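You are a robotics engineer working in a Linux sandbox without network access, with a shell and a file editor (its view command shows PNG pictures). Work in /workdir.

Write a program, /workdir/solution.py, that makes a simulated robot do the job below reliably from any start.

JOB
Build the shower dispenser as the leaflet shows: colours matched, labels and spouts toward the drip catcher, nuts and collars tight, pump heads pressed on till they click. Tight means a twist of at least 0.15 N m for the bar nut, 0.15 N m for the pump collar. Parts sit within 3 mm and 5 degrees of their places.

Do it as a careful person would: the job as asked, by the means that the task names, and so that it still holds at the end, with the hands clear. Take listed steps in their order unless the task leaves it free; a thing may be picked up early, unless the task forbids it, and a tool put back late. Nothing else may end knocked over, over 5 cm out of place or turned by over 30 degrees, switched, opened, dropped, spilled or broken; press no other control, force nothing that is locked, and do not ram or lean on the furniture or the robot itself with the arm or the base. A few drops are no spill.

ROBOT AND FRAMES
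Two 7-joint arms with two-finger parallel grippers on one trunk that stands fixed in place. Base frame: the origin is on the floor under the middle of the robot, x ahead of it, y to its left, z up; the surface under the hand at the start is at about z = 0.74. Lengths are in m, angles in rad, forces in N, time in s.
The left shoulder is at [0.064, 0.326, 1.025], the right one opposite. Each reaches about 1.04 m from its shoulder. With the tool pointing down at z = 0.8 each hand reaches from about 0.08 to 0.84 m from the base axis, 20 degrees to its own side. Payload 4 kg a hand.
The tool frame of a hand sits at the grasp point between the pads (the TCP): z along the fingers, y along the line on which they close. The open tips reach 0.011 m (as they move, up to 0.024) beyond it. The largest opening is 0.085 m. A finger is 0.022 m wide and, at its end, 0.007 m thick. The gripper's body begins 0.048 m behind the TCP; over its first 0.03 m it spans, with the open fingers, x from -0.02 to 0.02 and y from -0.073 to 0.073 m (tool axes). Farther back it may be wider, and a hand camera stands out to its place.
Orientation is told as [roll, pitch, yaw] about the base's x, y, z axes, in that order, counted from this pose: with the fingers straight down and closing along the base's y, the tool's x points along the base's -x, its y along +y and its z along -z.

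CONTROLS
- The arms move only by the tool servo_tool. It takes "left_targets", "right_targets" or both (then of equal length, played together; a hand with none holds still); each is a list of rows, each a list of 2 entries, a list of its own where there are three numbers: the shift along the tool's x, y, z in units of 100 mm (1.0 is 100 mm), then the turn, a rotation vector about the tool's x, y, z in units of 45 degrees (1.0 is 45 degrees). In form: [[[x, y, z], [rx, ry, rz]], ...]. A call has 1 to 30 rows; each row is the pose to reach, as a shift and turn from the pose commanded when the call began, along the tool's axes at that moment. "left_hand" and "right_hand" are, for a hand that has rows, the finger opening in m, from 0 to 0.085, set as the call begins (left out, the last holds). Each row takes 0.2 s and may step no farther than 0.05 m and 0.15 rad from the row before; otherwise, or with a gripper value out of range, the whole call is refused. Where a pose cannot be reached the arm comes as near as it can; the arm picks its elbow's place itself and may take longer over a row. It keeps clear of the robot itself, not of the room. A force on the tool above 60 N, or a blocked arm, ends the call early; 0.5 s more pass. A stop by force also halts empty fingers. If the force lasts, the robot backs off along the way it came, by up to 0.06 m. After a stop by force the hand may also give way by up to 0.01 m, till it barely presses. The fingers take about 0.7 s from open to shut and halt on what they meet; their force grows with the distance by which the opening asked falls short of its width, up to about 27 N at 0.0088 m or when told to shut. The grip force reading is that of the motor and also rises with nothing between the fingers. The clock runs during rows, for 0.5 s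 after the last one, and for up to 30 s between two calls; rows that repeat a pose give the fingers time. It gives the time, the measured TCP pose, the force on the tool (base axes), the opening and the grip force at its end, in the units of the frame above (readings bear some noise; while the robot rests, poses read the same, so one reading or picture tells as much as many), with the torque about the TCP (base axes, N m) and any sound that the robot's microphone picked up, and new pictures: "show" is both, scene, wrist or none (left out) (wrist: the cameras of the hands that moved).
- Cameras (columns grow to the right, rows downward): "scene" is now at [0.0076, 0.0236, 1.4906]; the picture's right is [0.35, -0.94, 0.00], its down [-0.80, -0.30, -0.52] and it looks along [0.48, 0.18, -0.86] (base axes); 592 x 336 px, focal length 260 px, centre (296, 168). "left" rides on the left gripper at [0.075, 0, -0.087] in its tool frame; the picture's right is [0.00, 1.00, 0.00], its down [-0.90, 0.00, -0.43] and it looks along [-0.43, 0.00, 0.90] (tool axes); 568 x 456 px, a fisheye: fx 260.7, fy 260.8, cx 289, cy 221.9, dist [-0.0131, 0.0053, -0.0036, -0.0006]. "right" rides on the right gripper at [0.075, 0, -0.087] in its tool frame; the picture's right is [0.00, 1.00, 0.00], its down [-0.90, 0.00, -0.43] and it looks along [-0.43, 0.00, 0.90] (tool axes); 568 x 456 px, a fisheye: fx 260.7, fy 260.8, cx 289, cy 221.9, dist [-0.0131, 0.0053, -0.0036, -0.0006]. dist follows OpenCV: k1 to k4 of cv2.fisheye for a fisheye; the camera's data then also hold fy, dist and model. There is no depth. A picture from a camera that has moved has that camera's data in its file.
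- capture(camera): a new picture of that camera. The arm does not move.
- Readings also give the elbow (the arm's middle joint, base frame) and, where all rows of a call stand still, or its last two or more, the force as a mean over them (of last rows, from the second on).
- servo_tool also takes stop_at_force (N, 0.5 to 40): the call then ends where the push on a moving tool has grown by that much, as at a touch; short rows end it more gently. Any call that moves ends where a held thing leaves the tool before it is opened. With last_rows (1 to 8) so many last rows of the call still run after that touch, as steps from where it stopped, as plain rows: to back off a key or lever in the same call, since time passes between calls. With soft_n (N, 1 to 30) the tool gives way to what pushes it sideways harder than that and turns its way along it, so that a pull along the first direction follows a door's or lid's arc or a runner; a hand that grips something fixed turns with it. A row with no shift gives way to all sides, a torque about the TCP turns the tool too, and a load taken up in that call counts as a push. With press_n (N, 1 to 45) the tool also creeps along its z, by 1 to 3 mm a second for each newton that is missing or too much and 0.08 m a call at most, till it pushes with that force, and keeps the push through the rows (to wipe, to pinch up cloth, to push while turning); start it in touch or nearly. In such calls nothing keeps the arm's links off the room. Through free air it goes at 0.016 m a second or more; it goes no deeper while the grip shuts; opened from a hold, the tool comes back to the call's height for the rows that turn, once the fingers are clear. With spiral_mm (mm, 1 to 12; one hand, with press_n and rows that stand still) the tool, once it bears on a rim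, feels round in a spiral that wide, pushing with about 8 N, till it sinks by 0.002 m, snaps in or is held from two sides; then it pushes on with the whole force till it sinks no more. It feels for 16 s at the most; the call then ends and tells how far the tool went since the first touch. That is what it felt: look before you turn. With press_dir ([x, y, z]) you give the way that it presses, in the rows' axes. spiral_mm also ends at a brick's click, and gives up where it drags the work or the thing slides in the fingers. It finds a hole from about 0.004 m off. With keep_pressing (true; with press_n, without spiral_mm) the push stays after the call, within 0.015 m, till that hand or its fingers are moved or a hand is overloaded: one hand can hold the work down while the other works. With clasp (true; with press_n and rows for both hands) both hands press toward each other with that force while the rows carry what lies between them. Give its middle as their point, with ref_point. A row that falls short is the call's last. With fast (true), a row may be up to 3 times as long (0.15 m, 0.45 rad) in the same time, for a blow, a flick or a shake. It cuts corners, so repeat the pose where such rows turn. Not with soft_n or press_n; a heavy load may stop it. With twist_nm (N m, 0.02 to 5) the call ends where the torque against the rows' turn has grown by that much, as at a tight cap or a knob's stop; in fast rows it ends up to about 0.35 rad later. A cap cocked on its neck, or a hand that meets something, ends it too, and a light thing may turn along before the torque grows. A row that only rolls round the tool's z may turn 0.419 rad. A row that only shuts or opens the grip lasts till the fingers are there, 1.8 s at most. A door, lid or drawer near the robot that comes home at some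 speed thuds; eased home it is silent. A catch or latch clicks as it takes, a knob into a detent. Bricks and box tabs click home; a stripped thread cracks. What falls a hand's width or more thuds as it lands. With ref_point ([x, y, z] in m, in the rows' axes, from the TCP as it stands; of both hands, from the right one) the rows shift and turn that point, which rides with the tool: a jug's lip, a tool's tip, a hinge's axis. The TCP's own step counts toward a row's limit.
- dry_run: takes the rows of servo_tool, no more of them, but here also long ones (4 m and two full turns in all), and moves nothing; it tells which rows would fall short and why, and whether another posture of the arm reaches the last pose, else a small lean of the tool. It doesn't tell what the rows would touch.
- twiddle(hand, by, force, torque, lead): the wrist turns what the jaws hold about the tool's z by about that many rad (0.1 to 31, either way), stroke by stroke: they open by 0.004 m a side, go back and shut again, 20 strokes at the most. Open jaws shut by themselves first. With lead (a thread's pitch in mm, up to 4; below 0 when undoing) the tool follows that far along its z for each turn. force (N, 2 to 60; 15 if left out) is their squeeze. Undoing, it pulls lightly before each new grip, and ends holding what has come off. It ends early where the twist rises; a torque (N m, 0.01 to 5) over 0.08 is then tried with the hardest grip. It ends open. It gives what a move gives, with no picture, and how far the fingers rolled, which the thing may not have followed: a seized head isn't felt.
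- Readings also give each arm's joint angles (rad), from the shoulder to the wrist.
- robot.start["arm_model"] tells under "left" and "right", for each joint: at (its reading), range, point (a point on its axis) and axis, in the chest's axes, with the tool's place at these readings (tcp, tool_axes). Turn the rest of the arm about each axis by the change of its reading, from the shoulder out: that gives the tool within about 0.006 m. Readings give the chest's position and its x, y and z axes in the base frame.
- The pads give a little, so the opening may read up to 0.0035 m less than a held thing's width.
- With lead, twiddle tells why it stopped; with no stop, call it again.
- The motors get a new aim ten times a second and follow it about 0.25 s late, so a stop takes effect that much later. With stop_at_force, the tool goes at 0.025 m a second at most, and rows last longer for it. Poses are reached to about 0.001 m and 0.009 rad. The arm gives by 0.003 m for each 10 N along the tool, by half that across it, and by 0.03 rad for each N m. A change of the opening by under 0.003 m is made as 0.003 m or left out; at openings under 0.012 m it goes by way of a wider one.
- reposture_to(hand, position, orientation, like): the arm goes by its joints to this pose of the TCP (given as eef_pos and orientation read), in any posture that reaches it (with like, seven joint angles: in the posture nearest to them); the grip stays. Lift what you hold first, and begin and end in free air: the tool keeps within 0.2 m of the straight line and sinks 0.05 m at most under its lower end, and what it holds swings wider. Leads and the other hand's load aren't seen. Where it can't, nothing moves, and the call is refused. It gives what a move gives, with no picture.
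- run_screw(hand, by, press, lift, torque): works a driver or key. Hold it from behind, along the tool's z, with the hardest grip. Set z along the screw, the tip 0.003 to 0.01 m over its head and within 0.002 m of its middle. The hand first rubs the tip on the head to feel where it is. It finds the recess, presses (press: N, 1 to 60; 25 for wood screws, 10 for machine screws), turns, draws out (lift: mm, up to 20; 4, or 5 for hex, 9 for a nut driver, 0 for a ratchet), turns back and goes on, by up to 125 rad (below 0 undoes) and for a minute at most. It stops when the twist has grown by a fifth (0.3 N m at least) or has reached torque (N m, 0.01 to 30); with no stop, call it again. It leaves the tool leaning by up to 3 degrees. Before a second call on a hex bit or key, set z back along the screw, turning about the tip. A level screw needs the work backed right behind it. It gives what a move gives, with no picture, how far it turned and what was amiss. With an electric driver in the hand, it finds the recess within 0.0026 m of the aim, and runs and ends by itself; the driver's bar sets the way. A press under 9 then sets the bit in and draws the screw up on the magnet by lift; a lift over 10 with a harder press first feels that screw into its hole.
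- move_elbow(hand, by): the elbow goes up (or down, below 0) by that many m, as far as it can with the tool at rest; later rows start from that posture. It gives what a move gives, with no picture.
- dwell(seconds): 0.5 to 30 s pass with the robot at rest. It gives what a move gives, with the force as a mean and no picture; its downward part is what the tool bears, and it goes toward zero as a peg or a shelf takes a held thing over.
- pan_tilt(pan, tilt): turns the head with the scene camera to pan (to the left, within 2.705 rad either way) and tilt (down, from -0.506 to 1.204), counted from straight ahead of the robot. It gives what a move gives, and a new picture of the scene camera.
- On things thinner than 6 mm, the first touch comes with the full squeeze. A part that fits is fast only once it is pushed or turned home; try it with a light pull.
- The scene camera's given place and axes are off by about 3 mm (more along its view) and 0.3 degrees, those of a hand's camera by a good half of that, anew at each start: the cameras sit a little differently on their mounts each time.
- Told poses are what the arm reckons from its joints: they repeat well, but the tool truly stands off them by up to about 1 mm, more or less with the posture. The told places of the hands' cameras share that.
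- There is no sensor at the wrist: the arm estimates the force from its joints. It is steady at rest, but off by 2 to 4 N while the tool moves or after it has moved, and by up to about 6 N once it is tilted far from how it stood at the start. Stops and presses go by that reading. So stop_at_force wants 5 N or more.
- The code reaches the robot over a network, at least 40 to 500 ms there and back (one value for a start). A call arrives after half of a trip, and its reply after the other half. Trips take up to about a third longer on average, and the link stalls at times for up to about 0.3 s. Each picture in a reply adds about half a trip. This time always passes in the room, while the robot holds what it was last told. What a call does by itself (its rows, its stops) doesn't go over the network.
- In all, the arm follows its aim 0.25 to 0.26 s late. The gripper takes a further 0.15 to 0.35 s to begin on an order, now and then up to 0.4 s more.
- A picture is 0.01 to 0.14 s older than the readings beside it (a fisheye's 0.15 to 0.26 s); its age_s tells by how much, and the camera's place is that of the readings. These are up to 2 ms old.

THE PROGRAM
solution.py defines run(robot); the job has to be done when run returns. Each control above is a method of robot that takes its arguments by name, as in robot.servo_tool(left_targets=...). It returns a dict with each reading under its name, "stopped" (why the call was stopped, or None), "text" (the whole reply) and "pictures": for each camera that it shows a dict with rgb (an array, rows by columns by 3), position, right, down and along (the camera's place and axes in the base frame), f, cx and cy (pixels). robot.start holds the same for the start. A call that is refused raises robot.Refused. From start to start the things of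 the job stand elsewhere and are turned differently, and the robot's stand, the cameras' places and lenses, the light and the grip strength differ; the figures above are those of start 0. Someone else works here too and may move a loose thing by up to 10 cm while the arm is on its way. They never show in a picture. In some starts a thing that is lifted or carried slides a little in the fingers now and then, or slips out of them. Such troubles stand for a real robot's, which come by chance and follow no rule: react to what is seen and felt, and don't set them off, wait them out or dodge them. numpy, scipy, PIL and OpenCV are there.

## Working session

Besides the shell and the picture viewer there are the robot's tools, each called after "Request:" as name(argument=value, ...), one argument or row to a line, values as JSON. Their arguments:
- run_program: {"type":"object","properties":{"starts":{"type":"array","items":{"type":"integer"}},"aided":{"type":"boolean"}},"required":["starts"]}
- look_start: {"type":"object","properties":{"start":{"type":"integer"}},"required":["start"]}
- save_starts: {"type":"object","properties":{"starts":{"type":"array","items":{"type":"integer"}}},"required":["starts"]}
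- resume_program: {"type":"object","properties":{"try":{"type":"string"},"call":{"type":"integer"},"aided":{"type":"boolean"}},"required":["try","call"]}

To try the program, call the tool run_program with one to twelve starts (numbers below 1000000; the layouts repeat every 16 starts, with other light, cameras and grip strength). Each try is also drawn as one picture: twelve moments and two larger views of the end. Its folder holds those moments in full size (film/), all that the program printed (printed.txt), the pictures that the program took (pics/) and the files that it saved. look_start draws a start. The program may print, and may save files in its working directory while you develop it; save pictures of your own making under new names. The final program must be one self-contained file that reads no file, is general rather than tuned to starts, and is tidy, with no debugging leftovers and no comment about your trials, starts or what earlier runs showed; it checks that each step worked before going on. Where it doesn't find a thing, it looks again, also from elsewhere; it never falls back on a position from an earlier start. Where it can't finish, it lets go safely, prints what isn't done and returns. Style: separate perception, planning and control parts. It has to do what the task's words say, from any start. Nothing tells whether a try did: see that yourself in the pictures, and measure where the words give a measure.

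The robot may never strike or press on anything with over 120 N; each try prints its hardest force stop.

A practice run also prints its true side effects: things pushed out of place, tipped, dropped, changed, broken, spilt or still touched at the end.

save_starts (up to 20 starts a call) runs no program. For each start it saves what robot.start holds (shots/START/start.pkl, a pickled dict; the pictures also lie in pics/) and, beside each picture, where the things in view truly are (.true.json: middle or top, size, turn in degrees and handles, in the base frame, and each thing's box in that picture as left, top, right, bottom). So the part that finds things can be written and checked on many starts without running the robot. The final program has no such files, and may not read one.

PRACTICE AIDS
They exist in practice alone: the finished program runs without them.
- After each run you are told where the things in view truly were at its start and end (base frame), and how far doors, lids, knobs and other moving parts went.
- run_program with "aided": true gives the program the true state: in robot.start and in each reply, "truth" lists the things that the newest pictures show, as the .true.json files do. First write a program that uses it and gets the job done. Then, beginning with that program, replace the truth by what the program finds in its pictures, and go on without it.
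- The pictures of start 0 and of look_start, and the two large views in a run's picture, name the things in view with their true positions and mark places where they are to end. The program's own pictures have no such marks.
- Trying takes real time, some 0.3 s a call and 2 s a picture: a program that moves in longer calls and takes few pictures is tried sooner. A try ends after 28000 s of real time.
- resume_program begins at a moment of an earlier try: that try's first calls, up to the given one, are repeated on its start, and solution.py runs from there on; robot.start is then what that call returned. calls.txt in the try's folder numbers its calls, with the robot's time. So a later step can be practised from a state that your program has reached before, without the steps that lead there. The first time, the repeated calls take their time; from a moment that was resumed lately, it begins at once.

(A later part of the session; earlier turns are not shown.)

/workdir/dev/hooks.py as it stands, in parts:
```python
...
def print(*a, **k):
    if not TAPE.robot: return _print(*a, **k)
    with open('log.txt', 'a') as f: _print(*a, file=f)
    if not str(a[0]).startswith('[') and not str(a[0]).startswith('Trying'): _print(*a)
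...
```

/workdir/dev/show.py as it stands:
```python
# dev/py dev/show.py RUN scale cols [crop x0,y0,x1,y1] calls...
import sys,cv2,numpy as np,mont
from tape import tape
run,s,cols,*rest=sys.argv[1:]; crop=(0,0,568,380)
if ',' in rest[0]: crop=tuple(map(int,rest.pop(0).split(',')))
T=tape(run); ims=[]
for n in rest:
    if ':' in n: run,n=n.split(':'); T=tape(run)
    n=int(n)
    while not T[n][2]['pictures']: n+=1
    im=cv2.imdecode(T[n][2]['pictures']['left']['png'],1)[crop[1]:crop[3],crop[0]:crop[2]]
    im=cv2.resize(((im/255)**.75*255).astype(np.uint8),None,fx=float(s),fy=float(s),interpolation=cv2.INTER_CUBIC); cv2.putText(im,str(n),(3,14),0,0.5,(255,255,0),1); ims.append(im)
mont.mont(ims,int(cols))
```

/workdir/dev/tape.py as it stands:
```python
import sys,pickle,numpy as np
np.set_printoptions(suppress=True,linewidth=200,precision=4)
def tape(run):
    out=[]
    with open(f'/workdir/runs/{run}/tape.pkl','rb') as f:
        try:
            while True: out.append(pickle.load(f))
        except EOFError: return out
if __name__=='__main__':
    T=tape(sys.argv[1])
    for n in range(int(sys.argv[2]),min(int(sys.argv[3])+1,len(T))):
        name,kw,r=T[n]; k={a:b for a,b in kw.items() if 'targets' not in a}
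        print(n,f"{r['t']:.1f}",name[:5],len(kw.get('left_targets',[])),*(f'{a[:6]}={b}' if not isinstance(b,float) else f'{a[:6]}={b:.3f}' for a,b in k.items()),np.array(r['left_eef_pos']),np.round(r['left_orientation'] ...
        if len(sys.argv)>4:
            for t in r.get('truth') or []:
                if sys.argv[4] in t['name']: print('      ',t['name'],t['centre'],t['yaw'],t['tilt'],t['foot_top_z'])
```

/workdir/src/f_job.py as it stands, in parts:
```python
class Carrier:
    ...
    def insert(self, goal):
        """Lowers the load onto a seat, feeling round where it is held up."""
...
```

```bash
cd /workdir && grep -n "" runs/024_start54/log.txt | sed -n '/\[357 /,/\[420 /p' | head -50; python3 dev/tape.py 024_start54 386 412 | cut -c1-150; python3 - <<'EOF'
import sys; sys.path.insert(0,'/workdir/dev')
from tape import tape
T=tape('024_start54')
for n in (386,393,400,401,402,403,404,405,406,407,408,409,410,411,414):
    print(n,[(t['centre'],t['yaw'],t['tilt']) for t in T[n][2]['truth'] if 'head' in t['name']])
EOF
dev/py dev/show.py 024_start54 1.6 3 110,100,470,380 389 393 396 400 406 407
```

```text
386 1720.5 servo 3 show=wrist [0.3383 0.2571 0.9131] [-0.    2.89] w 0.0 F [ 1.  -0.1  1.9]  
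387 1723.0 servo 1 [0.3379 0.2579 0.9512] [0.   2.89] w 0.0 F [ 1.1 -0.3 -1. ]  
388 1725.5 servo 8 left_h=0.037 [ 0.4579 -0.0244  0.9503] [-0.    2.41] w 0.0368 F [-0.3 -0.3 -0.3]  
389 1728.3 servo 10 stop_a=6.000 [ 0.4582 -0.0244  0.9124] [0.   2.42] w 0.0368 F [-0.2 -0.6  0.9]  
390 1729.8 servo 3 show=wrist [ 0.4582 -0.0245  0.9127] [0.   2.42] w 0.0368 F [-0.2 -0.5  0.9]  
391 1732.6 servo 6 left_h=0.037 [ 0.5206 -0.0739  0.9138] [-0.06 -3.13] w 0.0368 F [ 1.   0.  -0.1]  
392 1738.9 servo 27 stop_a=6.000 [ 0.5208 -0.0739  0.8069] [-0.06 -3.13] w 0.0368 F [-0.3 -0.5  1.1]  
393 1740.3 servo 3 show=wrist [ 0.5209 -0.0739  0.8073] [-0.06 -3.13] w 0.0368 F [-0.4 -0.5  0.8]  
394 1743.8 servo 3 [ 0.5209 -0.074   0.9118] [-0.06 -3.13] w 0.0368 F [-0.3  0.3  0. ]  
395 1746.4 servo 8 show=wrist left_h=0.037 [ 0.458  -0.0241  0.9121] [0.   2.42] w 0.0368 F [ 0.9 -0.6  0.7]  
396 1749.9 servo 6 left_h=0.037 [ 0.5199 -0.0733  0.9135] [-0.   -3.13] w 0.0368 F [ 0.3 -0.1  0.2]  
397 1756.2 servo 27 stop_a=6.000 [ 0.5196 -0.0737  0.806 ] [-0.   -3.13] w 0.0368 F [0.2 0.9 1.3]  
398 1757.7 servo 3 show=wrist [ 0.52   -0.0739  0.8066] [-0.   -3.13] w 0.0368 F [0.2 1.  1.2]  
399 1759.2 servo 1 [ 0.521  -0.0736  0.8072] [-0.08 -3.13] w 0.0368 F [ 0.1 -0.5 -0.2]  
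400 1761.6 servo 8 stop_a=6.000 [ 0.5212 -0.0737  0.7794] [-0.08 -3.13] w 0.0368 F [-0.8 -0.8  2.6]  
401 1763.8 servo 5 left_h=0.000 [ 0.5218 -0.0747  0.7802] [-0.08 -3.13] w 0.0248 F [-0.2 -1.3  2.9]  
402 1767.0 servo 5 [ 0.5213 -0.0737  0.9572] [-0.08 -3.13] w 0.0248 F [-0.4 -0.4 -0.3]  
403 1770.6 servo 13 [0.4691 0.311  0.9572] [0.16 1.75] w 0.0248 F [0.  0.5 0.2]  
404 1773.0 servo 4 stop_a=6.000 [0.4695 0.311  0.9446] [0.16 1.76] w 0.0248 F [-0.9  1.8  0.1]  
405 1774.4 servo 3 show=wrist [0.4695 0.311  0.9445] [0.16 1.76] w 0.0248 F [-0.8  1.8  0. ]  
406 1776.2 servo 1 [0.4699 0.3114 0.9586] [0.16 1.76] w 0.0248 F [-1.   0.  -1.9]  
407 1777.8 servo 4 show=wrist [0.4802 0.2518 0.9706] [0.16 1.76] w 0.0248 F [-0.3  0.  -1.7]  
408 1779.7 servo 2 [0.4787 0.2503 0.9516] [0.06 1.71] w 0.0248 F [0.5 1.  0.6]  
409 1781.8 servo 6 stop_a=6.000 [0.4796 0.2503 0.9404] [0.06 1.71] w 0.0248 F [ 1.3 -0.4  5.6]  
410 1784.3 servo 5 left_h=0.033 [0.4799 0.2499 0.9405] [0.06 1.71] w 0.0323 F [0.6 0.3 0.8] thud 
411 1785.9 servo 3 show=wrist [0.4794 0.2508 0.9721] [0.06 1.71] w 0.0323 F [ 0.5 -2.   0. ]  
412 1787.8 servo 2 [0.4694 0.3254 0.9625] [0.   1.71] w 0.0323 F [ 0.8 -0.1  0. ]  
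386 [([0.506, -0.032, 0.755], -87.0, 4)]
393 [([0.506, -0.032, 0.755], -87.0, 4)]
400 [([0.506, -0.032, 0.755], -86.0, 7)]
401 [([0.506, -0.032, 0.754], -84.0, 7)]
402 [([0.506, -0.032, 0.754], -84.0, 7)]
403 [([0.506, -0.032, 0.754], -84.0, 7)]
404 [([0.506, -0.032, 0.754], -84.0, 7)]
405 [([0.506, -0.032, 0.754], -84.0, 7)]
406 [([0.506, -0.032, 0.754], -84.0, 7)]
407 [([0.506, -0.032, 0.754], -84.0, 7)]
408 [([0.506, -0.032, 0.754], -84.0, 7)]
409 [([0.506, -0.032, 0.754], -84.0, 7)]
410 [([0.506, -0.032, 0.754], -84.0, 7)]
411 [([0.506, -0.032, 0.754], -84.0, 7)]
414 [([0.506, -0.032, 0.754], -84.0, 7)]
```

View /tmp/a.png

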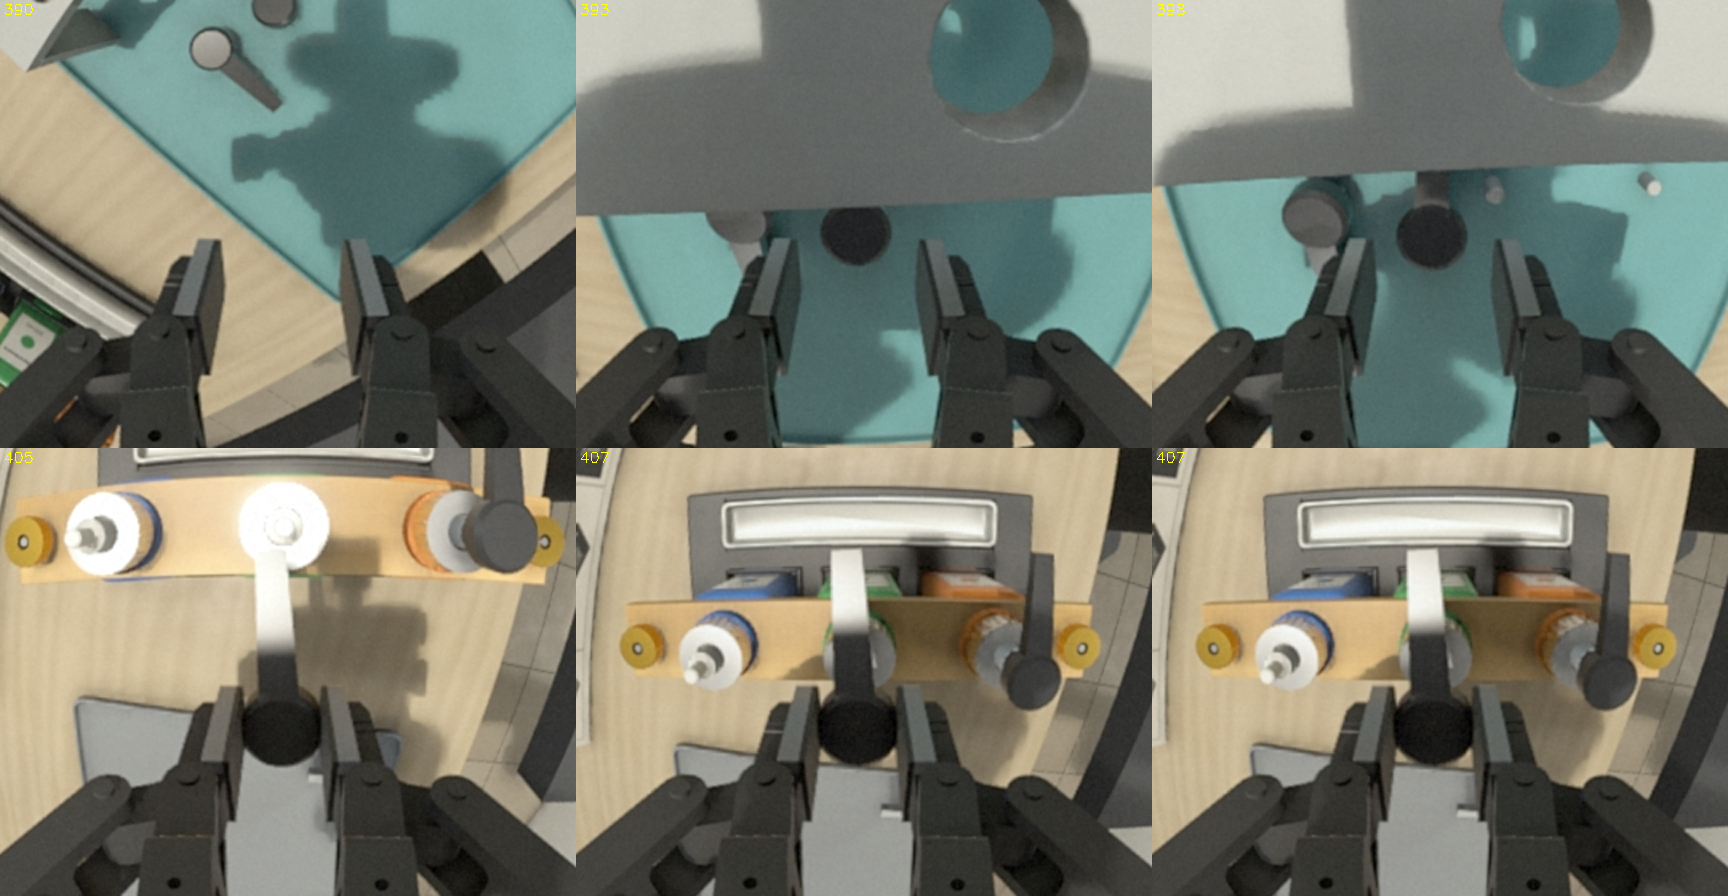

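```bash
cd /workdir && for r in runs/023* runs/024*; do echo "== $r"; awk '/STEP pump head/{p=1} p' $r/log.txt | grep -E "at \[|in hand|inserted|spiral|sits|measured|Trying|picked|pressed|thud" | grep -v "isn't to be" | sed -E 's/^\[[0-9]+ [0-9]+s\] +//; s/free z [0-9.]+//; s/at \[[^]]*\]//; s/yaw-mid [-0-9.]+//; s/ dev \[[^]]*\]$//' | tr '\n' '|' | sed -E 's/\| ?yaw/\n yaw/g; s/ +/ /g' | cut -c1-420; echo; done
```

```text
== runs/023_start48
 yaw -90 tilt 1 score 0.73|picked w 0.0248 pitch 0.02|in hand 0.67 seen 0.56 foot [-0. -0.5 0.4] [ 1.6 -3.1 -0.2]|se guide [0. 0.] score 0.29 stand yaw 69.1|inserted left 0.0 dev [ 1.1 -0.4 0. ] F [1.9 1.3 1.4] pitch 0.05|measured [ 0.3 -1.5 0.8] [0. 0. 0.3] score 0.75 seen 0.61|sits True [ 0.6 -1.3 6.8] [0. 0. 0.3]|pressed [ 0.7 -0.8 0.9] F [3.1 0. 9. ]|measured [-0.4 -0.1 0.6] [ 0. 0. -0.3] score 0.76 seen 0.50
 yaw -90 tilt 1 score 0.80|picked w 0.0248 pitch 0.02|in hand 0.63 seen 0.53 foot [0.1 0.7 0.2] [-2. -2.8 -2.5]|se guide [ 0. -0.] score 0.43 stand yaw 69.1|inserted left 0.5 dev [0.8 0.5 0.5] F [ 1.9 -0.1 0.7] pitch 0.05|measured [-0.8 -0.2 0.7] [0. 0. 0.4] score 0.75 seen 0.61|sits True [-0.3 -0.1 6.7] [0. 0. 0.4]|pressed [1.1 0. 0.7] F [ 2.6 2.6 10.3]|measured [ 0.8 -0. 0.7] [ 0. 0. -0.2] score 0.73 seen 0.46
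 yaw -90 tilt 7 score 0.77|picked w 0.0251 pitch -0.11|in hand 0.70 seen 0.57 foot [0.4 0.7 0.6] [-2.1 -0.2 -1.9]|se guide [0. 0.] score 0.33 stand yaw 69.1|inserted left -0.2 dev [-0.2 0.2 -0.2] F [1.8 0.2 3.2] pitch 0.00|measured [0.2 1.3 0.8] [0. 0. 0.] score 0.70 seen 0.62|sits True [0.2 1.3 6.8] [0. 0. 0.]|pressed [0.8 0.1 1. ] F [1.4 1. 8.8]|measured [ 0.2 -1. 0.7] [ 0. 0. -0.4] score 0.71 seen 0.48|

== runs/023_start49
 yaw -89 tilt 0 score 0.76|picked w 0.0249 pitch 0.01|in hand 0.66 seen 0.53 foot [-0.5 -0.1 -0.3] [0.3 0.1 2.3]|se guide [0. 0.] score 0.33 stand yaw -23.3|inserted left 0.5 dev [-0.1 -0.2 0.5] F [ 0.8 -0.7 4.7] pitch -0.00|measured [ 0.5 -1.1 -0.4] [0. 0. 0.1] score 0.70 seen 0.61|sits True [ 0.4 -1.1 5.6] [0. 0. 0.1]|pressed [1.1 0.1 1. ] F [-0.7 0.1 13.3]|measured [-0.1 0.9 -0.1] [0. 0. 0.1] score 0.77 seen 0.60
 yaw -89 tilt 3 score 0.73|picked w 0.0249 pitch 0.05|in hand 0.75 seen 0.60 foot [ 1.7 -0.3 0.3] [0.1 1.4 3.8]|se guide [-0. 0.] score 0.34 stand yaw -23.3|inserted left 0.6 dev [0.4 0.4 0.6] F [-0.7 0.2 5.5] pitch -0.03|measured [-0.6 0.9 0.3] [0. 0. 0.1] score 0.75 seen 0.69|sits True [-0.6 0.7 6.3] [0. 0. 0.1]|pressed [ 0.7 -0.6 0.9] F [-0.4 0.7 9.3]|measured [0.7 0.2 0.2] [ 0. 0. -0.2] score 0.70 seen 0.60
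 yaw -89 tilt 3 score 0.73|picked w 0.0249 pitch 0.06|in hand 0.79 seen 0.60 foot [ 0.3 -0.5 -0.2] [-0.4 0.4 0.6]|se guide [ 0. -0.] score 0.35 stand yaw -23.2|inserted left 0.3 dev [ 0.6 -0.2 0.3] F [-0.2 0.4 3.4] pitch -0.01|measured [-0.6 0.1 0.5] [ 0. 0. -0.1] score 0.76 seen 0.69|sits True [-0.6 0.1 6.5] [ 0. 0. -0.1]|pressed [ 0.8 -0.5 1.1] F [-1.1 0.3 8.9]|measured [ 0.6 -0.1 0.1] [0. 0. 0.1] score 0.70 seen 0

== runs/023_start50

== runs/023_start51
 yaw -90 tilt 0 score 0.77|picked w 0.0248 pitch -0.00|in hand 0.76 seen 0.53 foot [ 1.2 -0.9 0.8] [0.6 0.1 0.6]|se guide [1.1 0.5] score 0.46 stand yaw 43.4|inserted left 0.0 dev [0.4 0.2 0. ] F [ 0.6 -1.8 3.5] pitch 0.00|measured [-0.2 -2. 0.7] [0. 0. 0.4] score 0.77 seen 0.61|sits True [ 1.1 -1.5 6.7] [0. 0. 0.5]|pressed [ 0.1 -0.3 0.9] F [ 0.8 -1. 12.8]|measured [0. 0.2 0.7] [ 0. 0. -0.4] score 0.74 seen 0.48
 yaw -90 tilt 1 score 0.74|picked w 0.0248 pitch -0.02|in hand 0.70 seen 0.54 foot [ 1.3 -0. 0.5] [-0.9 0.5 -0.9]|se guide [-0.1 0.4] score 0.52 stand yaw 43.4|inserted left -0.4 dev [ 0.5 0.1 -0.4] F [ 2. -0.9 4.6] pitch -0.01|measured [ 0.5 -0.4 1.1] [0. 0. 0.1] score 0.70 seen 0.62|sits True [0.3 0. 7.1] [0. 0. 0.2]|pressed [ 0.6 -0.2 0.9] F [ 0.5 -0.4 12.7]|measured [ 0.3 -0.2 0.4] [ 0. 0. -0.3] score 0.75 seen 0
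 yaw -14 tilt 17 score 0.73|picked w 0.0248 pitch -0.39|in hand 0.72 seen 0.61 foot [ 1.9 -0.8 -0.4] [-0.5 4.1 1.2]|se guide [-0. -0.] score 0.42 stand yaw 43.4|inserted left -0.4 dev [ 0.5 -0.3 -0.4] F [-0.7 0.6 4.7] pitch -0.22|measured [-0.5 0.2 -0.7] [0. 0. 0.3] score 0.68 seen 0.62|sits True [0. 0.2 5.3] [0. 0. 0.4]|pressed [ 0.9 -0.1 1. ] F [-0.4 0. 11.8]|measured [ 0.4 -0.6 -0.1] [ 0. 0. -0.7] score 0.72 seen 

== runs/024_start52
 yaw -87 tilt 3 score 0.74|picked w 0.0248 pitch 0.06|in hand 0.63 seen 0.60 foot [ 0.2 -0.2 0. ] [-0.7 -1.2 1.7]|se guide [0. 0.] score 0.30 stand yaw -90.8|inserted dev [ 0.9 -0.4 0.4] F [0.8 1.1 3.3] pitch 0.03|measured [ 0.4 1.4 -0.3] [ 0. 0. -0.1] score 0.77 seen 0.66|sits True [0.5 1.3 5.7] [ 0. 0. -0.1]|pressed [ 0.9 -0.1 0.7] F [-2.1 -0.6 7.8]|measured [ 0. 0.3 -0.5] [ 0. 0. -0.] score 0.74 seen 0.60
 yaw -87 tilt 4 score 0.75|picked w 0.0248 pitch 0.06|in hand 0.75 seen 0.59 foot [-0.3 -0.1 -0.4] [-0.3 -1.6 1.4]|se guide [0. 0.] score 0.35 stand yaw -90.9|inserted dev [ 0.4 -0.5 0.8] F [0.3 1.5 2.5] pitch 0.04|measured [0. 0.7 0.3] [0. 0. 0.1] score 0.80 seen 0.66|sits True [0.3 0.8 6.3] [0. 0. 0.1]|pressed [ 0.8 -0.7 0.7] F [-0.7 2.1 8.9]|measured [ 0.2 0.4 -0.5] [ 0. 0. -0.1] score 0.76 seen 0.60
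 yaw -87 tilt 3 score 0.79|picked w 0.0248 pitch 0.20|in hand 0.76 seen 0.57 foot [ 0.4 -0.1 -0.2] [-0.2 0.4 0. ]|se guide [0. 0.] score 0.37 stand yaw -91.1|inserted dev [ 0.3 -0.5 0.6] F [0.2 1.1 2.3] pitch 0.15|measured [0.7 0.5 0.9] [0. 0. 0.2] score 0.78 seen 0.66|sits True [0.9 0.2 6.9] [0. 0. 0.]|pressed [ 0.8 -0.5 0.6] F [-2.4 2. 8.7]|measured [ 0.2 0.1 -0.3] [ 0. 0. -0.] score 0.77 seen 0.60|

== runs/024_start53
 yaw -89 tilt 3 score 0.76|picked w 0.0248 pitch 0.06|in hand 0.80 seen 0.60 foot [-0.3 -0.5 -0.5] [-0.5 -1.5 3.4]|se guide [0.6 0.2] score 0.46 stand yaw -153.7|inserted dev [ 0.9 -0.4 0.5] F [0.8 0.5 4.1] pitch 0.03|measured [-0.8 0.3 -0.2] [0. 0. 0.2] score 0.79 seen 0.66|sits True [-0.1 0.5 5.8] [0. 0. 0.2]|pressed [ 0.8 -0.5 0.9] F [-2.7 1.3 12.8]|measured [-0. 0.3 0.8] [ 0. 0. -0.1] score 0.76 seen 0.60|Trying 
 yaw -66 tilt 7 score 0.64|picked w 0.0248 pitch 0.02|in hand 0.74 seen 0.58 foot [ 1.7 -0.7 -1.3] [-0.7 7.7 0.3]|se guide [-0.7 -0.5] score 0.46 stand yaw -153.8|inserted dev [ 0.9 -0.8 1.7] F [ 0.2 -1.4 8.2] pitch 0.02|measured [-0. 1.3 0. ] [0. 0. 0.1] score 0.77 seen 0.68|sits True [-0.6 0.6 6. ] [0. 0. 0.]|pressed [0.6 0. 1. ] F [-0.2 1.1 9.4]|measured [-0.3 0.5 0.3] [0. 0. 0.1] score 0.74 seen 0.60
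 yaw -89 tilt 4 score 0.74|picked w 0.0252 pitch 0.22|in hand 0.81 seen 0.57 foot [-0.5 -0.7 -0.6] [-1.2 -1.1 2.5]|se guide [0.6 1. ] score 0.59 stand yaw -153.8|inserted dev [ 0.9 -0.4 0.2] F [-0.7 2.9 3.1] pitch 0.18|measured [-0.8 -0.2 0.3] [0. 0. 0.] score 0.80 seen 0.66|sits True [-0.4 0.7 6.3] [0. 0. 0.1]|pressed [ 0.4 -0.8 0.8] F [-0.9 0.9 11.3]|measured [0.1 0.4 0.1] [0. 0. 0.1] score 0.80 seen 0.60|

== runs/024_start54
 yaw -86 tilt 3 score 0.64|picked w 0.0248 pitch 0.06|in hand 0.77 seen 0.61 foot [-1. 0.7 -0.6] [-0.5 -0.7 0. ]|se guide [-0.3 0.2] score 0.53 stand yaw 10.3|inserted dev [0.6 0.2 0.2] F [-0.2 -1. 4.7] pitch 0.02|measured [ 0.8 -0.1 0. ] [ 0. 0. -0.2] score 0.76 seen 0.68|sits True [0.4 0.1 6. ] [ 0. 0. -0.2]|pressed [ 0.5 -0.4 1.1] F [-1.9 0.4 13.3]|measured [ 0.3 -0.8 0.5] [0. 0. 0.1] score 0.74 seen 0.60|Trying a
 yaw 91 tilt 13 score 0.63|picked w 0.0248 pitch -0.08|in hand 0.66 seen 0.51 foot [ 2.6 -1.1 0.3] [ 1. 5.8 -2.4]|se guide [-1. -0.2] score 0.46 stand yaw 10.4|inserted dev [ 0.3 -0.2 0.3] F [ 1.3 -0.4 5.6] pitch 0.06|~ servo_tool thud None|measured None|measured None|measured None|Trying again: the pump head doesn't sit right.|

== runs/024_start55
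 yaw -90 tilt 3 score 0.77|picked w 0.0248 pitch 0.06|in hand 0.74 seen 0.58 foot [ 1.5 1. -1.4] [ 0. -1.7 -3.7]|se guide [0. 0.] score 0.43 stand yaw -92.0|inserted dev [ 1.4 -0.1 1.5] F [ 0.9 -0.9 3.7] pitch 0.04|measured [ 0.1 0.9 -0.4] [ 0. 0. -0.3] score 0.77 seen 0.67|sits True [0.3 0.8 5.6] [ 0. 0. -0.3]|pressed [0.7 0.1 0.9] F [-0.6 -0.4 11.4]|measured [ 0.1 0.4 -0.5] [0. 0. 0.2] score 0.76 seen 0.60
 yaw -90 tilt 2 score 0.74|picked w 0.0248 pitch 0.19|in hand 0.68 seen 0.57 foot [0.4 0.5 0.2] [ 1.6 -1.3 -3.1]|se guide [-0. -0.3] score 0.47 stand yaw -92.0|inserted dev [-0. -0.2 0.1] F [-0.7 -1.6 3.8] pitch 0.18|measured [ 0.2 -0. -0. ] [ 0. 0. -0.7] score 0.77 seen 0.67|sits True [ 0.4 -0.6 6. ] [ 0. 0. -0.7]|pressed [ 0.9 -0.6 0.7] F [ 0.3 0.9 10. ]|measured [ 0.1 0.4 -0.4] [ 0. 0. -0.1] score 0.74 seen 0.60
 yaw 121 tilt 16 score 0.77|picked w 0.0248 pitch 0.28|in hand 0.65 seen 0.61 foot [-1. 1.3 -1.1] [-1. 0.8 0.1]|se guide [0. 0.] score 0.40 stand yaw -92.1|inserted dev [0.3 0. 0.7] F [ 2. -1.6 3.8] pitch -0.01|measured [0.1 0.6 0.2] [0. 0. 0.] score 0.76 seen 0.69|sits True [0.1 0.6 6.2] [ 0. 0. -0.1]|pressed [ 0.9 -0.8 0.6] F [ 0.2 -0.3 9.6]|measured [ 0.5 0.3 -0.5] [ 0. 0. -0.1] score 0.76 seen 0.60|

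== runs/024_start56
 yaw -90 tilt 3 score 0.77|picked w 0.0249 pitch 0.05|in hand 0.78 seen 0.60 foot [-0.7 -0.5 -1. ] [0.1 0.2 0.6]|se guide [0. 0.] score 0.44 stand yaw -169.5|inserted dev [ 0.4 -0.1 0.7] F [0.1 0.8 7.1] pitch 0.00|measured [-0.4 0.4 -0.2] [0. 0. 0.1] score 0.73 seen 0.68|sits True [-0.6 0.5 5.8] [0. 0. 0.1]|pressed [ 0.2 -0.4 1.1] F [-0.7 1.2 12.4]|measured [-0.4 0.4 0.3] [ 0. 0. -0.] score 0.72 seen 0.60
 yaw -90 tilt 3 score 0.78|picked w 0.0249 pitch 0.05|in hand 0.80 seen 0.60 foot [-0.3 -0.7 -0.8] [0.2 1.2 0. ]|se guide [1.1 0.3] score 0.49 stand yaw -169.5|inserted dev [ 0.7 -0.5 0.4] F [ 2.7 -2.3 5.2] pitch -0.02|measured [-0.5 0.6 0.1] [0. 0. 0.4] score 0.77 seen 0.69|sits True [0.6 0.6 6.1] [0. 0. 0.4]|pressed [ 0.1 -0.2 1.2] F [ 0. -0.1 13.3]|measured [-0.6 0.5 0.9] [0. 0. 0.] score 0.73 seen 0.60
 yaw -90 tilt 3 score 0.76|picked w 0.0253 pitch 0.20|in hand 0.74 seen 0.57 foot [-0.2 -0.2 -0.5] [-1.5 -0.6 3.3]|se guide [0.7 1. ] score 0.58 stand yaw -169.4|inserted dev [ 0.7 -0.4 0.3] F [-1.2 -0.2 1.4] pitch 0.16|measured [-0.8 -0. 0.1] [0. 0. 0.4] score 0.77 seen 0.67|sits True [-0. 0.8 6.1] [0. 0. 0.4]|pressed [ 0.4 -0. 2.6] F [ 0. -2.5 8.9]|measured [-0. -0.1 1.5] [ 0. 0. -0.1] score 0.74 seen 0.60|

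== runs/024_start57
 yaw -89 tilt 3 score 0.74|picked w 0.0247 pitch 0.05|in hand 0.72 seen 0.60 foot [-0. -0.7 -0.4] [-0.3 -0.5 1.4]|se guide [0. 0.] score 0.37 stand yaw -127.4|inserted dev [1.5 0.5 0.7] F [0.7 1.9 3. ] pitch 0.01|measured [-1.4 0.3 1. ] [0. 0. 0.2] score 0.76 seen 0.69|sits True [-1.4 0.3 7. ] [0. 0. 0.2]|pressed [ 0.2 -0.2 0.6] F [ 1.7 1.1 10. ]|measured [-0.4 0. 0.1] [0. 0. 0.1] score 0.71 seen 0.60
 yaw -89 tilt 3 score 0.78|picked w 0.0247 pitch 0.05|in hand 0.33 seen 0.60 foot [-0.3 -0.5 -0.3] [ 0.1 0.1 -0.8]|se guide [ 0. -0.] score 0.33 stand yaw -127.4|inserted dev [ 0.5 -0.6 -0.2] F [-0.8 0.2 3.4] pitch -0.00|measured None|measured None|measured [-0.3 -1.1 1.8] [ 0. 0. -6.6] score 0.55 seen 0.60|sits False [-0.6 -1.4 7.8] [ 0. 0. -6.6]|Trying again: the pump head doesn't sit right.
 yaw -135 tilt 2 score 0.73|picked w 0.0247 pitch 0.03|in hand 0.75 seen 0.60 foot [ 0.7 -0.8 0.7] [ 0.3 -1.5 0.4]|se guide [-0. 0.] score 0.34 stand yaw -127.4|inserted dev [ 0.8 -0.8 1.4] F [ 2. -1.9 4.6] pitch 0.03|measured [0.5 1.5 1. ] [0. 0. 0.] score 0.78 seen 0.66|sits True [0.3 1.6 7. ] [ 0. 0. -0.1]|pressed [ 0.6 -0.2 0.7] F [-0.4 0.9 9.2]|measured [-0.3 0. 0.4] [0. 0. 0.] score 0.73 seen 0.60
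 yaw -89 tilt 3 score 0.77|picked w 0.0247 pitch 0.05|in hand 0.67 seen 0.61 foot [ 0. -0.7 -0.7] [-0.1 -0.1 0.8]|se guide [ 0. -0.] score 0.38 stand yaw -127.5|inserted dev [ 0.7 -0.3 2.3] F [0.2 1.3 0.7] pitch 0.01|measured [-0.1 1.2 0.8] [ 0. 0. -0.2] score 0.79 seen 0.68|sits True [0.1 0.9 6.8] [ 0. 0. -0.2]|pressed [0.2 0. 0.8] F [ 0.3 1.7 10.1]|measured [ 0.1 0.1 -0.1] [ 0. 0. -0.] score 0.75 seen 0.60|

== runs/024_start58

== runs/024_start59
 yaw -90 tilt 3 score 0.71|picked w 0.0248 pitch 0.06|in hand 0.80 seen 0.58 foot [ 2.9 0.1 -1.2] [-1.2 -0.5 3. ]|se guide [-0.1 -0.6] score 0.54 stand yaw 12.3|inserted dev [0.6 0.2 1.3] F [-1.9 -1.3 1. ] pitch 0.01|measured [ 0.8 1.6 -0.4] [ 0. 0. -0.] score 0.75 seen 0.67|sits True [0.7 0.9 5.6] [ 0. 0. -0.1]|pressed [0.7 0.2 0.7] F [-1.8 -2. 9. ]|measured [0.2 0.2 0.4] [0. 0. 0.2] score 0.73 seen 0.60
 yaw -89 tilt 4 score 0.73|picked w 0.0248 pitch 0.07|in hand 0.75 seen 0.60 foot [ 1.3 -0.3 0.4] [-0.3 -1.4 3. ]|se guide [0.3 0. ] score 0.61 stand yaw 12.3|inserted dev [-0.1 0.2 0. ] F [-3.5 -1.2 4.7] pitch 0.02|measured [-0.3 0.1 -0.1] [0. 0. 0.1] score 0.75 seen 0.68|sits True [-0.1 0.1 5.9] [0. 0. 0.]|pressed [1.1 0. 0.6] F [-3.3 -0.9 13.3]|measured [ 0.7 -0. 0.1] [ 0. 0. -0.2] score 0.68 seen 0.60
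 yaw -89 tilt 4 score 0.73|picked w 0.0248 pitch 0.07|in hand 0.77 seen 0.58 foot [ 1.4 -0.1 0.4] [ 0.1 -1.6 3. ]|se guide [-1.1 -0.1] score 0.59 stand yaw 12.2|inserted dev [ 0. -0.2 0.3] F [-3.4 -1.4 3.2] pitch 0.03|measured [-0.3 -0.1 0.2] [0. 0. 0.1] score 0.76 seen 0.67|sits True [-1.3 -0.5 6.2] [0. 0. 0.1]|pressed [ 0.7 -0.2 0.4] F [-3.3 -2.1 10.7]|measured [ 1. -0.2 -0.1] [ 0. 0. -0.3] score 0.67 seen 0.60|

== runs/024_start60

== runs/024_start61
 yaw -90 tilt 1 score 0.79|picked w 0.0248 pitch 0.01|in hand 0.81 seen 0.49 foot [ 1.2 -0.1 -0. ] [ 0.3 -4. -1.3]|se guide [0. 0.] score 0.38 stand yaw 87.0|inserted dev [ 0.5 0. -0.1] F [1.6 1.1 2.8] pitch 0.07|measured [-0.1 0.5 1. ] [ 0. 0. -0.1] score 0.76 seen 0.62|sits True [-0.1 0.4 7. ] [ 0. 0. -0.]|pressed [ 0.9 -0.5 1.1] F [ 0.6 0.3 11.7]|measured [-0.2 -0.8 1.1] [0. 0. 0.] score 0.69 seen 0.50
 yaw -90 tilt 1 score 0.79|picked w 0.0248 pitch -0.01|in hand 0.79 seen 0.48 foot [ 1.3 0.1 -0.8] [-0.3 -6.8 0.1]|se guide [0. 0.] score 0.41 stand yaw 87.1|inserted dev [ 0.4 -0. 0.6] F [1.5 0.6 5.8] pitch 0.12|measured [0.1 0.3 0.9] [0. 0. 0.5] score 0.67 seen 0.62|sits True [0.3 0.5 6.9] [0. 0. 0.5]|pressed [ 0.9 -0.8 1.1] F [ 1.4 2.2 13.7]|measured [ 0.2 -0.7 0.8] [ 0. 0. -0.5] score 0.75 seen 0.48
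 yaw -89 tilt 4 score 0.76|picked w 0.0248 pitch -0.06|in hand 0.73 seen 0.55 foot [ 1.7 -0.1 0.6] [0.3 0.5 0.8]|se guide [-0. 0.] score 0.40 stand yaw 87.0|inserted dev [-0. -0.3 -0.6] F [1. 1.3 0.5] pitch -0.01|measured [-0.2 0.2 1.4] [ 0. 0. -0.] score 0.76 seen 0.62|sits True [0.1 0.2 7.4] [ 0. 0. -0.]|pressed [0.7 0. 1.2] F [0.1 0.4 9.8]|measured [ 0.1 -0.3 1.1] [ 0. 0. -0.] score 0.72 seen 0.51|

== runs/024_start62
 yaw -92 tilt 2 score 0.78|picked w 0.0248 pitch 0.04|in hand 0.63 seen 0.61 foot [ 0.8 -0.3 0.1] [-0.5 -0.8 3.5]|se guide [ 0.2 -0.4] score 0.54 stand yaw -47.9|inserted dev [ 0.7 0.6 -0.1] F [-0.8 0.3 5.5] pitch 0.01|measured [-0.1 0.6 0.7] [0. 0. 0.4] score 0.73 seen 0.68|sits True [0.1 0.2 6.7] [0. 0. 0.5]|pressed [ 0.4 -0.4 0.8] F [-1.6 0.8 12.6]|measured [0.5 0. 1.7] [ 0. 0. -0.2] score 0.66 seen 0.60
 yaw -92 tilt 3 score 0.63|picked w 0.0248 pitch 0.06|in hand 0.64 seen 0.60 foot [ 0.1 -0.6 -0.5] [ 0.4 -0.2 1. ]|se guide [-0.6 -0.2] score 0.59 stand yaw -48.0|inserted dev [ 0.5 -0.4 0.7] F [-1.5 0.7 5.4] pitch 0.01|measured [-0.4 -0.2 0.4] [0. 0. 0.5] score 0.80 seen 0.68|sits True [-1. -0.6 6.4] [0. 0. 0.5]|pressed [0.9 0.2 0.9] F [-2. 1.9 12.7]|measured [0.2 0.3 0.2] [ 0. 0. -0.2] score 0.74 seen 0.60
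 yaw -92 tilt 3 score 0.77|picked w 0.0248 pitch 0.05|in hand 0.75 seen 0.59 foot [ 0.4 -0.7 -0. ] [ 0.2 -2.2 2.5]|se guide [-0. -0.] score 0.35 stand yaw -48.1|inserted dev [ 0.6 -0.3 0.4] F [-2.3 -0.2 5.4] pitch 0.04|measured [-0.7 0.2 0.7] [0. 0. 0.2] score 0.79 seen 0.66|sits True [-0.8 -0.1 6.7] [0. 0. 0.1]|pressed [ 1.3 -0.6 1.1] F [-1.5 0.4 10.6]|measured [0.9 0. 0.5] [ 0. 0. -0.2] score 0.72 seen 0.60|

== runs/024_start66
```

```bash
cd /workdir && python3 - <<'EOF'
import sys; sys.path.insert(0,'/workdir/dev')
from tape import tape
T=tape('024_start54')
for n in (0,398,407):
    print(n,[(t['name'][-9:]) for t in T[n][2]['truth']])
print(T[407][2]['truth'][0])
for r in (52,53,55,56,57,59,61,62):
    T=tape(f'024_start{r}'); print(r,[sum('head' in t['name'] for t in T[n][2]['truth']) for n in (0,len(T)-1)], len(T[0][2]['truth']))
EOF
sed -n '/STEP nut 0.122/,/STEP orange ring/p' runs/024_start52/log.txt | head -20; grep -h "screwed" runs/024*/log.txt | sed -E 's/^\[[0-9]+ [0-9]+s\] +screwed //' | awk '{printf "%.1f:%s ", substr($1,2), $NF}'
```

```text
0 ['ser stand', 'p catcher', 'cking bar', 'poo flask', 'rker ring', 'pump core', 'ner flask', 'rker ring', 'pump core', 'gel flask', 'rker ring', 'pump core', 'bar nut', 'bar nut', 'mp collar', 'pump head']
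398 ['ser stand', 'p catcher', 'cking bar', 'poo flask', 'rker ring', 'pump core', 'ner flask', 'rker ring', 'pump core', 'gel flask', 'rker ring', 'pump core', 'bar nut', 'bar nut', 'mp collar', 'pump head']
407 ['ser stand', 'p catcher', 'cking bar', 'poo flask', 'rker ring', 'pump core', 'ner flask', 'rker ring', 'pump core', 'gel flask', 'rker ring', 'pump core', 'bar nut', 'bar nut', 'mp collar', 'pump head']
{'name': 'dispenser stand', 'centre': [0.485, 0.225, 0.804], 'size': [0.274, 0.126, 0.129], 'yaw': 10.0, 'tilt': 0, 'foot_top_z': [0.74, 0.869]}
52 [1, 1] 16
53 [1, 1] 16
55 [1, 1] 16
56 [1, 1] 16
57 [1, 1] 16
59 [1, 1] 16
61 [1, 1] 16
62 [1, 1] 16
[141 557s] STEP nut 0.122 cpu 63
[146 573s]    at [ 0.3993 -0.1859  0.744 ] yaw 0 tilt 0 free z 0.7433 score 0.90
[149 577s]    picked w 0.0232 yaw-mid -0.06 pitch 0.00 dev [ 0.7  0.1 -0.2]
[152 584s]    in hand 0.73 seen 0.74 foot [-0.2  0.4  0.2] [ 0.  0. -0.]
[152 584s]    seat [0.4859 0.0935 0.863 ] guide [-1.  -0.3] score 0.66 stand yaw -90.6
[155 588s]    inserted dev [ 0.4 -0.6 -0.3] F [-0.2  0.9  3. ] pitch 0.00
[158 593s]    measured [1.  0.7 0.4] [0. 0. 0.] score 0.80 seen 0.95
[158 593s]    sits True [ 0.4 -0.1  6.4] [ 0.  0. -0.]
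[165 919s]    ~ twiddle None the twist at the wrist rose to the torque asked for
[165 919s]    screwed (52.900999999999996, True) [0.4866 0.0918 0.8864]
[167 922s]    measured [-0.9 -0.1  0.3] [0. 0. 0.] score 0.76 seen 0.96
[167 922s] STEP orange ring -0.072 cpu 68
37.7:0.8844] 52.9:0.8864] 18.9:0.8956] 18.7:] 18.7:0.8953] 39.6:0.8836] 37.7:0.8849] 18.6:0.8955] 18.7:0.8951] 19.0:0.8954] 39.6:] 37.9:0.8813] 19.2:] 18.9:0.8953] 19.2:0.8963] 37.7:0.8848] 37.7:0.8827] 18.9:0.8959] 18.9:0.8956] 18.9:0.8952] 38.5:0.8833] 37.8:0.8827] 18.9:0.8944] 19.1:0.8954] 18.8:0.8942] 37.6:0.8831] 37.3:0.8808] 18.7:0.8949] 18.9:0.8938] 18.9:0.8949] 37.8:] 37.5:0.8834] 19.2:0.8947] 18.9:0.8953] 37.9:0.8837] 37.9:0.8842] 18.9:0.8948] 18.7:0.8956] 19.0:0.8946] 39.7:0.8869] 37.9:0.8856] 18.9:] 18.9:0.8945] 18.7:0.8957] 37.5:] 36.4:] 18.7:0.8929] 18.8:0.8937] 19.1:0.8946] 
```

```bash
cd /workdir && python3 - <<'EOF'
import sys; sys.path.insert(0,'/workdir/dev')
from tape import tape
T=tape('024_start52')
for n in list(range(135,141))+list(range(159,166)):
    name,kw,r=T[n]
    if name=='twiddle': print(n,kw['by'],r['t'],r['left_eef_pos'],r.get('fingers rolled'),r['stopped'],r['left_joint angles'][6],r['left_grip_width'],[t['foot_top_z'] for t in r['truth'] if 'nut' in t['name']])
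print(T[161][2]['text'][-900:])
EOF
sed -n '/STEP green flask/,/STEP blue flask/p' runs/024_start53/log.txt | head -40;  python3 dev/tape.py 024_start53 70 80 "ner flask"| cut -c1-170
```

```text
137 31.0 443.9 [0.4902, 0.3365, 0.8869] 16.406 None 3.058 0.0356 [[0.86, 0.873], [0.744, 0.757]]
138 31.0 515.0 [0.4908, 0.3361, 0.8856] 15.708 None 3.065 0.0356 [[0.858, 0.871], [0.744, 0.757]]
139 24.43466776461628 554.0 [0.4905, 0.337, 0.8844] 5.62 the twist at the wrist rose to the torque asked for 1.963 0.0356 [[0.857, 0.87], [0.744, 0.757]]
161 31.0 659.4 [0.4866, 0.0928, 0.8866] 16.232 None 3.032 0.0356 [[0.857, 0.87], [0.86, 0.873]]
162 31.0 730.8 [0.4869, 0.0926, 0.8856] 15.708 None 3.04 0.0356 [[0.857, 0.87], [0.858, 0.871]]
163 24.60866776461628 803.0 [0.4866, 0.0925, 0.8852] 7.383 None 2.838 0.0356 [[0.857, 0.87], [0.857, 0.87]]
164 17.225667764616276 867.1 [0.4866, 0.0921, 0.8858] 6.754 None 2.477 0.0356 [[0.857, 0.87], [0.857, 0.87]]
165 10.471667764616278 918.9 [0.4866, 0.0918, 0.8864] 6.824 the twist at the wrist rose to the torque asked for 0.332 0.0356 [[0.857, 0.87], [0.857, 0.87]]
t: 659.4
left_eef_pos: [0.4866, 0.0928, 0.8866]
left_orientation: [0.003, -0.009, -1.042]
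left_ft_force: [0.7, 0.4, -0.7]
left_mean force: [0.68, 0.47, -0.77]
left_torque: [-0.12, 0.05, -0.03]
left_grip_width: 0.0356
left_gripper_force: 0.1
left_joint angles: [-0.084, 0.843, -1.068, 1.588, 0.787, 1.182, 3.032]
left_elbow: [0.3692, 0.3648, 1.3091]
right_eef_pos: [0.2502, -0.5791, 1.1504]
right_orientation: [0.0, -0.002, 0.002]
right_ft_force: [-0.3, -1.5, 1.6]
right_mean force: [-0.16, -1.31, 1.58]
right_torque: [0.21, -0.05, 0.02]
right_grip_width: 0.0852
right_gripper_force: 0.1
right_joint angles: [-1.812, 0.817, -2.15, 1.504, 0.749, 2.028, 3.012]
right_elbow: [-0.0271, -0.621, 1.317]
chest position: [0.0003, 0.0, 1.0245]
chest axes: [[1.0, 0.0, 0.0], [0.0, 1.0, 0.0], [0.0, 0.0, 1.0]]
head pan, tilt: [0.319, 0.981]
fingers rolled: 16.232
strokes: 6
[63 204s] STEP green flask 0.0 cpu 50
[68 218s]    at [0.5585 0.5411 0.744 ] yaw -90 tilt 0 free z 0.7443 score 0.83
[71 225s]    picked w 0.0500 yaw-mid 1.17 pitch 0.00 dev [ 0.2 -0.1 -0.1]
[76 239s]    in hand 0.42 seen 0.62 foot [-0.2 -1.3 -0.5] [ 0.3  0.1 -0. ]
[76 239s]    seat [0.4759 0.1179 0.752 ] guide [-0.1 -0. ] score 0.98 stand yaw -153.5
[79 258s]    ~spiral [-0.0004, -0.0007, -0.0002]
Trying again: the flask doesn't go onto its seat.
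[80 259s] STEP green flask 0.0 cpu 52
[85 271s]    in hand 0.44 seen 0.63 foot [-0.  -0.6 -0.3] [ 0.1  0.1 -0. ]
[85 271s]    seat [0.476  0.1176 0.752 ] guide [ 0. -0.] score 0.98 stand yaw -153.5
[88 290s]    ~spiral [-0.0001, -0.0009, -0.0002]
Trying again: the flask doesn't go onto its seat.
[89 291s] STEP green flask 0.0 cpu 52
[101 323s]    at [0.5583 0.5416 0.744 ] yaw -90 tilt 0 free z 0.7443 score 0.84
[104 330s]    picked w 0.0500 yaw-mid 1.17 pitch -0.00 dev [-0.8 -0.1  0.1]
[109 344s]    in hand 0.62 seen 0.63 foot [-0.4 -0.1 -0.4] [-0.3 -0.1  0. ]
[109 344s]    seat [0.4758 0.1178 0.752 ] guide [ 0.  -0.1] score 0.99 stand yaw -153.6
[111 347s]    inserted dev [ 0.  -1.   0.3] F [-0.2  0.3  4.9] pitch -0.00
[114 353s]    measured [-0.5  0.7  0.9] [ 0.   0.  -0.1] score 0.80 seen 0.89
[114 353s]    sits True [-0.6  0.7  0.9] [ 0.   0.  -0.2]
[114 353s] STEP blue flask 0.072 cpu 55
70 223.1 servo 18 stop_a=6.000 [0.5582 0.5408 0.8355] [ 0.   -1.56] w 0.062 F [1.2 0.  0.5]  
       conditioner flask [0.558, 0.541, 0.808] -90.0 0 [0.744, 0.872]
71 225.1 servo 5 left_h=0.000 [0.5587 0.541  0.8359] [ 0.   -1.57] w 0.05 F [1.1 0.6 0.3]  
       conditioner flask [0.558, 0.541, 0.808] -90.0 0 [0.744, 0.872]
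72 226.8 servo 4 [0.5583 0.5404 0.9824] [ 0.   -1.57] w 0.05 F [0.9 0.5 0.2]  
       conditioner flask [0.558, 0.54, 0.936] -90.0 1 [0.872, 1.001]
73 230.4 servo 15 show=wrist [0.4084 0.084  0.9816] [-0.   -2.68] w 0.05 F [0.5 0.4 1.2]  
       conditioner flask [0.408, 0.084, 0.936] -153.0 1 [0.871, 1.0]
74 231.6 servo 2 [0.4764 0.1183 0.9822] [ 0.   -2.68] w 0.05 F [-1.  -1.1  0.7]  
       conditioner flask [0.476, 0.119, 0.936] -153.0 1 [0.872, 1.001]
75 237.4 servo 26 stop_a=6.000 [0.4761 0.1174 0.8815] [ 0.   -2.68] w 0.05 F [1.2 0.2 0.1]  
       conditioner flask [0.476, 0.118, 0.836] -153.0 1 [0.771, 0.9]
76 238.6 servo 3 show=wrist [0.4762 0.1175 0.8817] [ 0.   -2.68] w 0.05 F [1.1 0.2 0.1]  
       conditioner flask [0.476, 0.118, 0.836] -153.0 1 [0.771, 0.901]
77 239.8 servo 1 [0.4757 0.1174 0.8622] [ 0.   -2.68] w 0.05 F [ 0.1 -2.2 -0.1]  
       conditioner flask [0.476, 0.117, 0.816] -153.0 1 [0.752, 0.881]
78 241.0 servo 9 stop_a=6.000 [0.4759 0.117  0.8622] [ 0.   -2.68] w 0.05 F [-0.3 -1.1  1. ]  row 3 : the force on the tool changed by as much
       conditioner flask [0.476, 0.117, 0.816] -153.0 1 [0.752, 0.881]
79 258.2 servo 2 press_=8 spiral=2.500 press_=[np.float64(6.529336404881292e-09), np.float64(0.0), np.float64(1.0)] [0.4755 0.1163 0.8618] [ 0.01 -2.66] w 0.05 F [1.4 0.2
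       conditioner flask [0.475, 0.117, 0.816] -153.0 0 [0.752, 0.88]
80 259.3 servo 8 stop_a=6.000 [0.4751 0.1163 0.862 ] [ 0.01 -2.68] w 0.05 F [2.  0.7 2.3]  row 2 : the force on the tool changed by as much
       conditioner flask [0.475, 0.117, 0.816] -153.0 1 [0.752, 0.881]
```

```bash
cd /workdir && python3 dev/tape.py 024_start60 71 75 "ner flask"| cut -c1-170;  python3 dev/tape.py 024_start66 52 56 "poo flask"| cut -c1-170; python3 dev/tape.py 024_start58 378 383 | cut -c1-170; dev/py dev/show.py 024_start60 1.0 3 77 79 024_start66:57 59 024_start58:385 024_start54:426
```

```text
71 228.7 servo 18 stop_a=6.000 [0.509  0.6339 0.8359] [-0.   -1.57] w 0.0619 F [1.8 0.7 2. ]  
       conditioner flask [0.509, 0.633, 0.808] -90.0 0 [0.744, 0.872]
72 230.7 servo 5 left_h=0.000 [0.509  0.6339 0.8364] [-0.   -1.57] w 0.0502 F [1.8 0.6 2.1]  
       conditioner flask [0.508, 0.633, 0.808] -90.0 0 [0.744, 0.872]
73 232.5 servo 4 [0.509  0.634  0.9832] [-0.   -1.57] w 0.0502 F [0.2 0.8 0.6]  
       conditioner flask [0.508, 0.633, 0.955] -90.0 0 [0.891, 1.019]
74 237.2 servo 27 show=wrist [0.4866 0.3469 0.9817] [-0.01  1.93] w 0.038 F [-0.3  0.6  1.9]  row 22 : the held thing left the tool; the comma
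       conditioner flask [0.474, 0.452, 0.772] -90.0 95 [0.741, 0.804]
75 240.0 servo 10 left_h=0.062 [0.4116 0.3445 0.9136] [ 0.  -3.1] w 0.0619 F [0.4 2.1 1.2]  
       conditioner flask [0.474, 0.452, 0.772] -90.0 95 [0.741, 0.804]
52 191.1 servo 18 stop_a=6.000 [0.5543 0.3351 0.8361] [ 0.   -1.57] w 0.0622 F [ 0.5 -1.4  1. ]  
       shampoo flask [0.555, 0.335, 0.808] -90.0 0 [0.744, 0.872]
53 193.5 servo 5 left_h=0.000 [0.5543 0.3351 0.8364] [ 0.   -1.57] w 0.05 F [ 0.7 -1.4  1. ]  
       shampoo flask [0.553, 0.335, 0.808] -90.0 0 [0.744, 0.872]
54 195.4 servo 4 [0.5539 0.3352 0.9831] [ 0.   -1.57] w 0.05 F [ 1.5 -0.5 -0.4]  
       shampoo flask [0.553, 0.335, 0.954] -90.0 0 [0.89, 1.018]
55 196.8 servo 8 show=wrist [0.5433 0.216  0.9828] [ 0.   -1.66] w 0.0181 F [1.  0.9 0.2] thud row 4 : the held thing left the tool; the comman
       shampoo flask [0.55, 0.261, 0.812] -91.0 20 [0.743, 0.881]
56 200.4 servo 13 left_h=0.062 [0.4699 0.2325 0.9142] [0.  2.9] w 0.0625 F [ 0.3 -0.1  0.8]  
       shampoo flask [0.55, 0.261, 0.812] -91.0 20 [0.743, 0.881]
378 1545.7 servo 1 [ 0.3922 -0.0683  0.7974] [0.   2.88] w 0.0452 F [-0.3  1.3  0.4]  
379 1547.9 servo 7 stop_a=6.000 [ 0.3922 -0.0683  0.7713] [0.   2.88] w 0.0452 F [0.9 1.7 0.6]  
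380 1550.0 servo 5 left_h=0.000 [ 0.3923 -0.0684  0.7713] [0.   2.88] w 0.0328 F [0.9 1.7 0.6]  
381 1552.6 servo 5 [ 0.3918 -0.0681  0.9486] [0.   2.88] w 0.0328 F [ 0.2  0.6 -2.9]  
382 1554.5 servo 9 [0.4429 0.135  0.9487] [0.   2.52] w 0.0 F [ 0.7 -0.7 -0.5] thud row 6 : the held thing left the tool; the comman
383 1556.7 servo 5 show=wrist left_h=0.045 [0.3755 0.1691 0.9118] [0.   2.67] w 0.0456 F [ 0.  -0.4 -1.1]  
```

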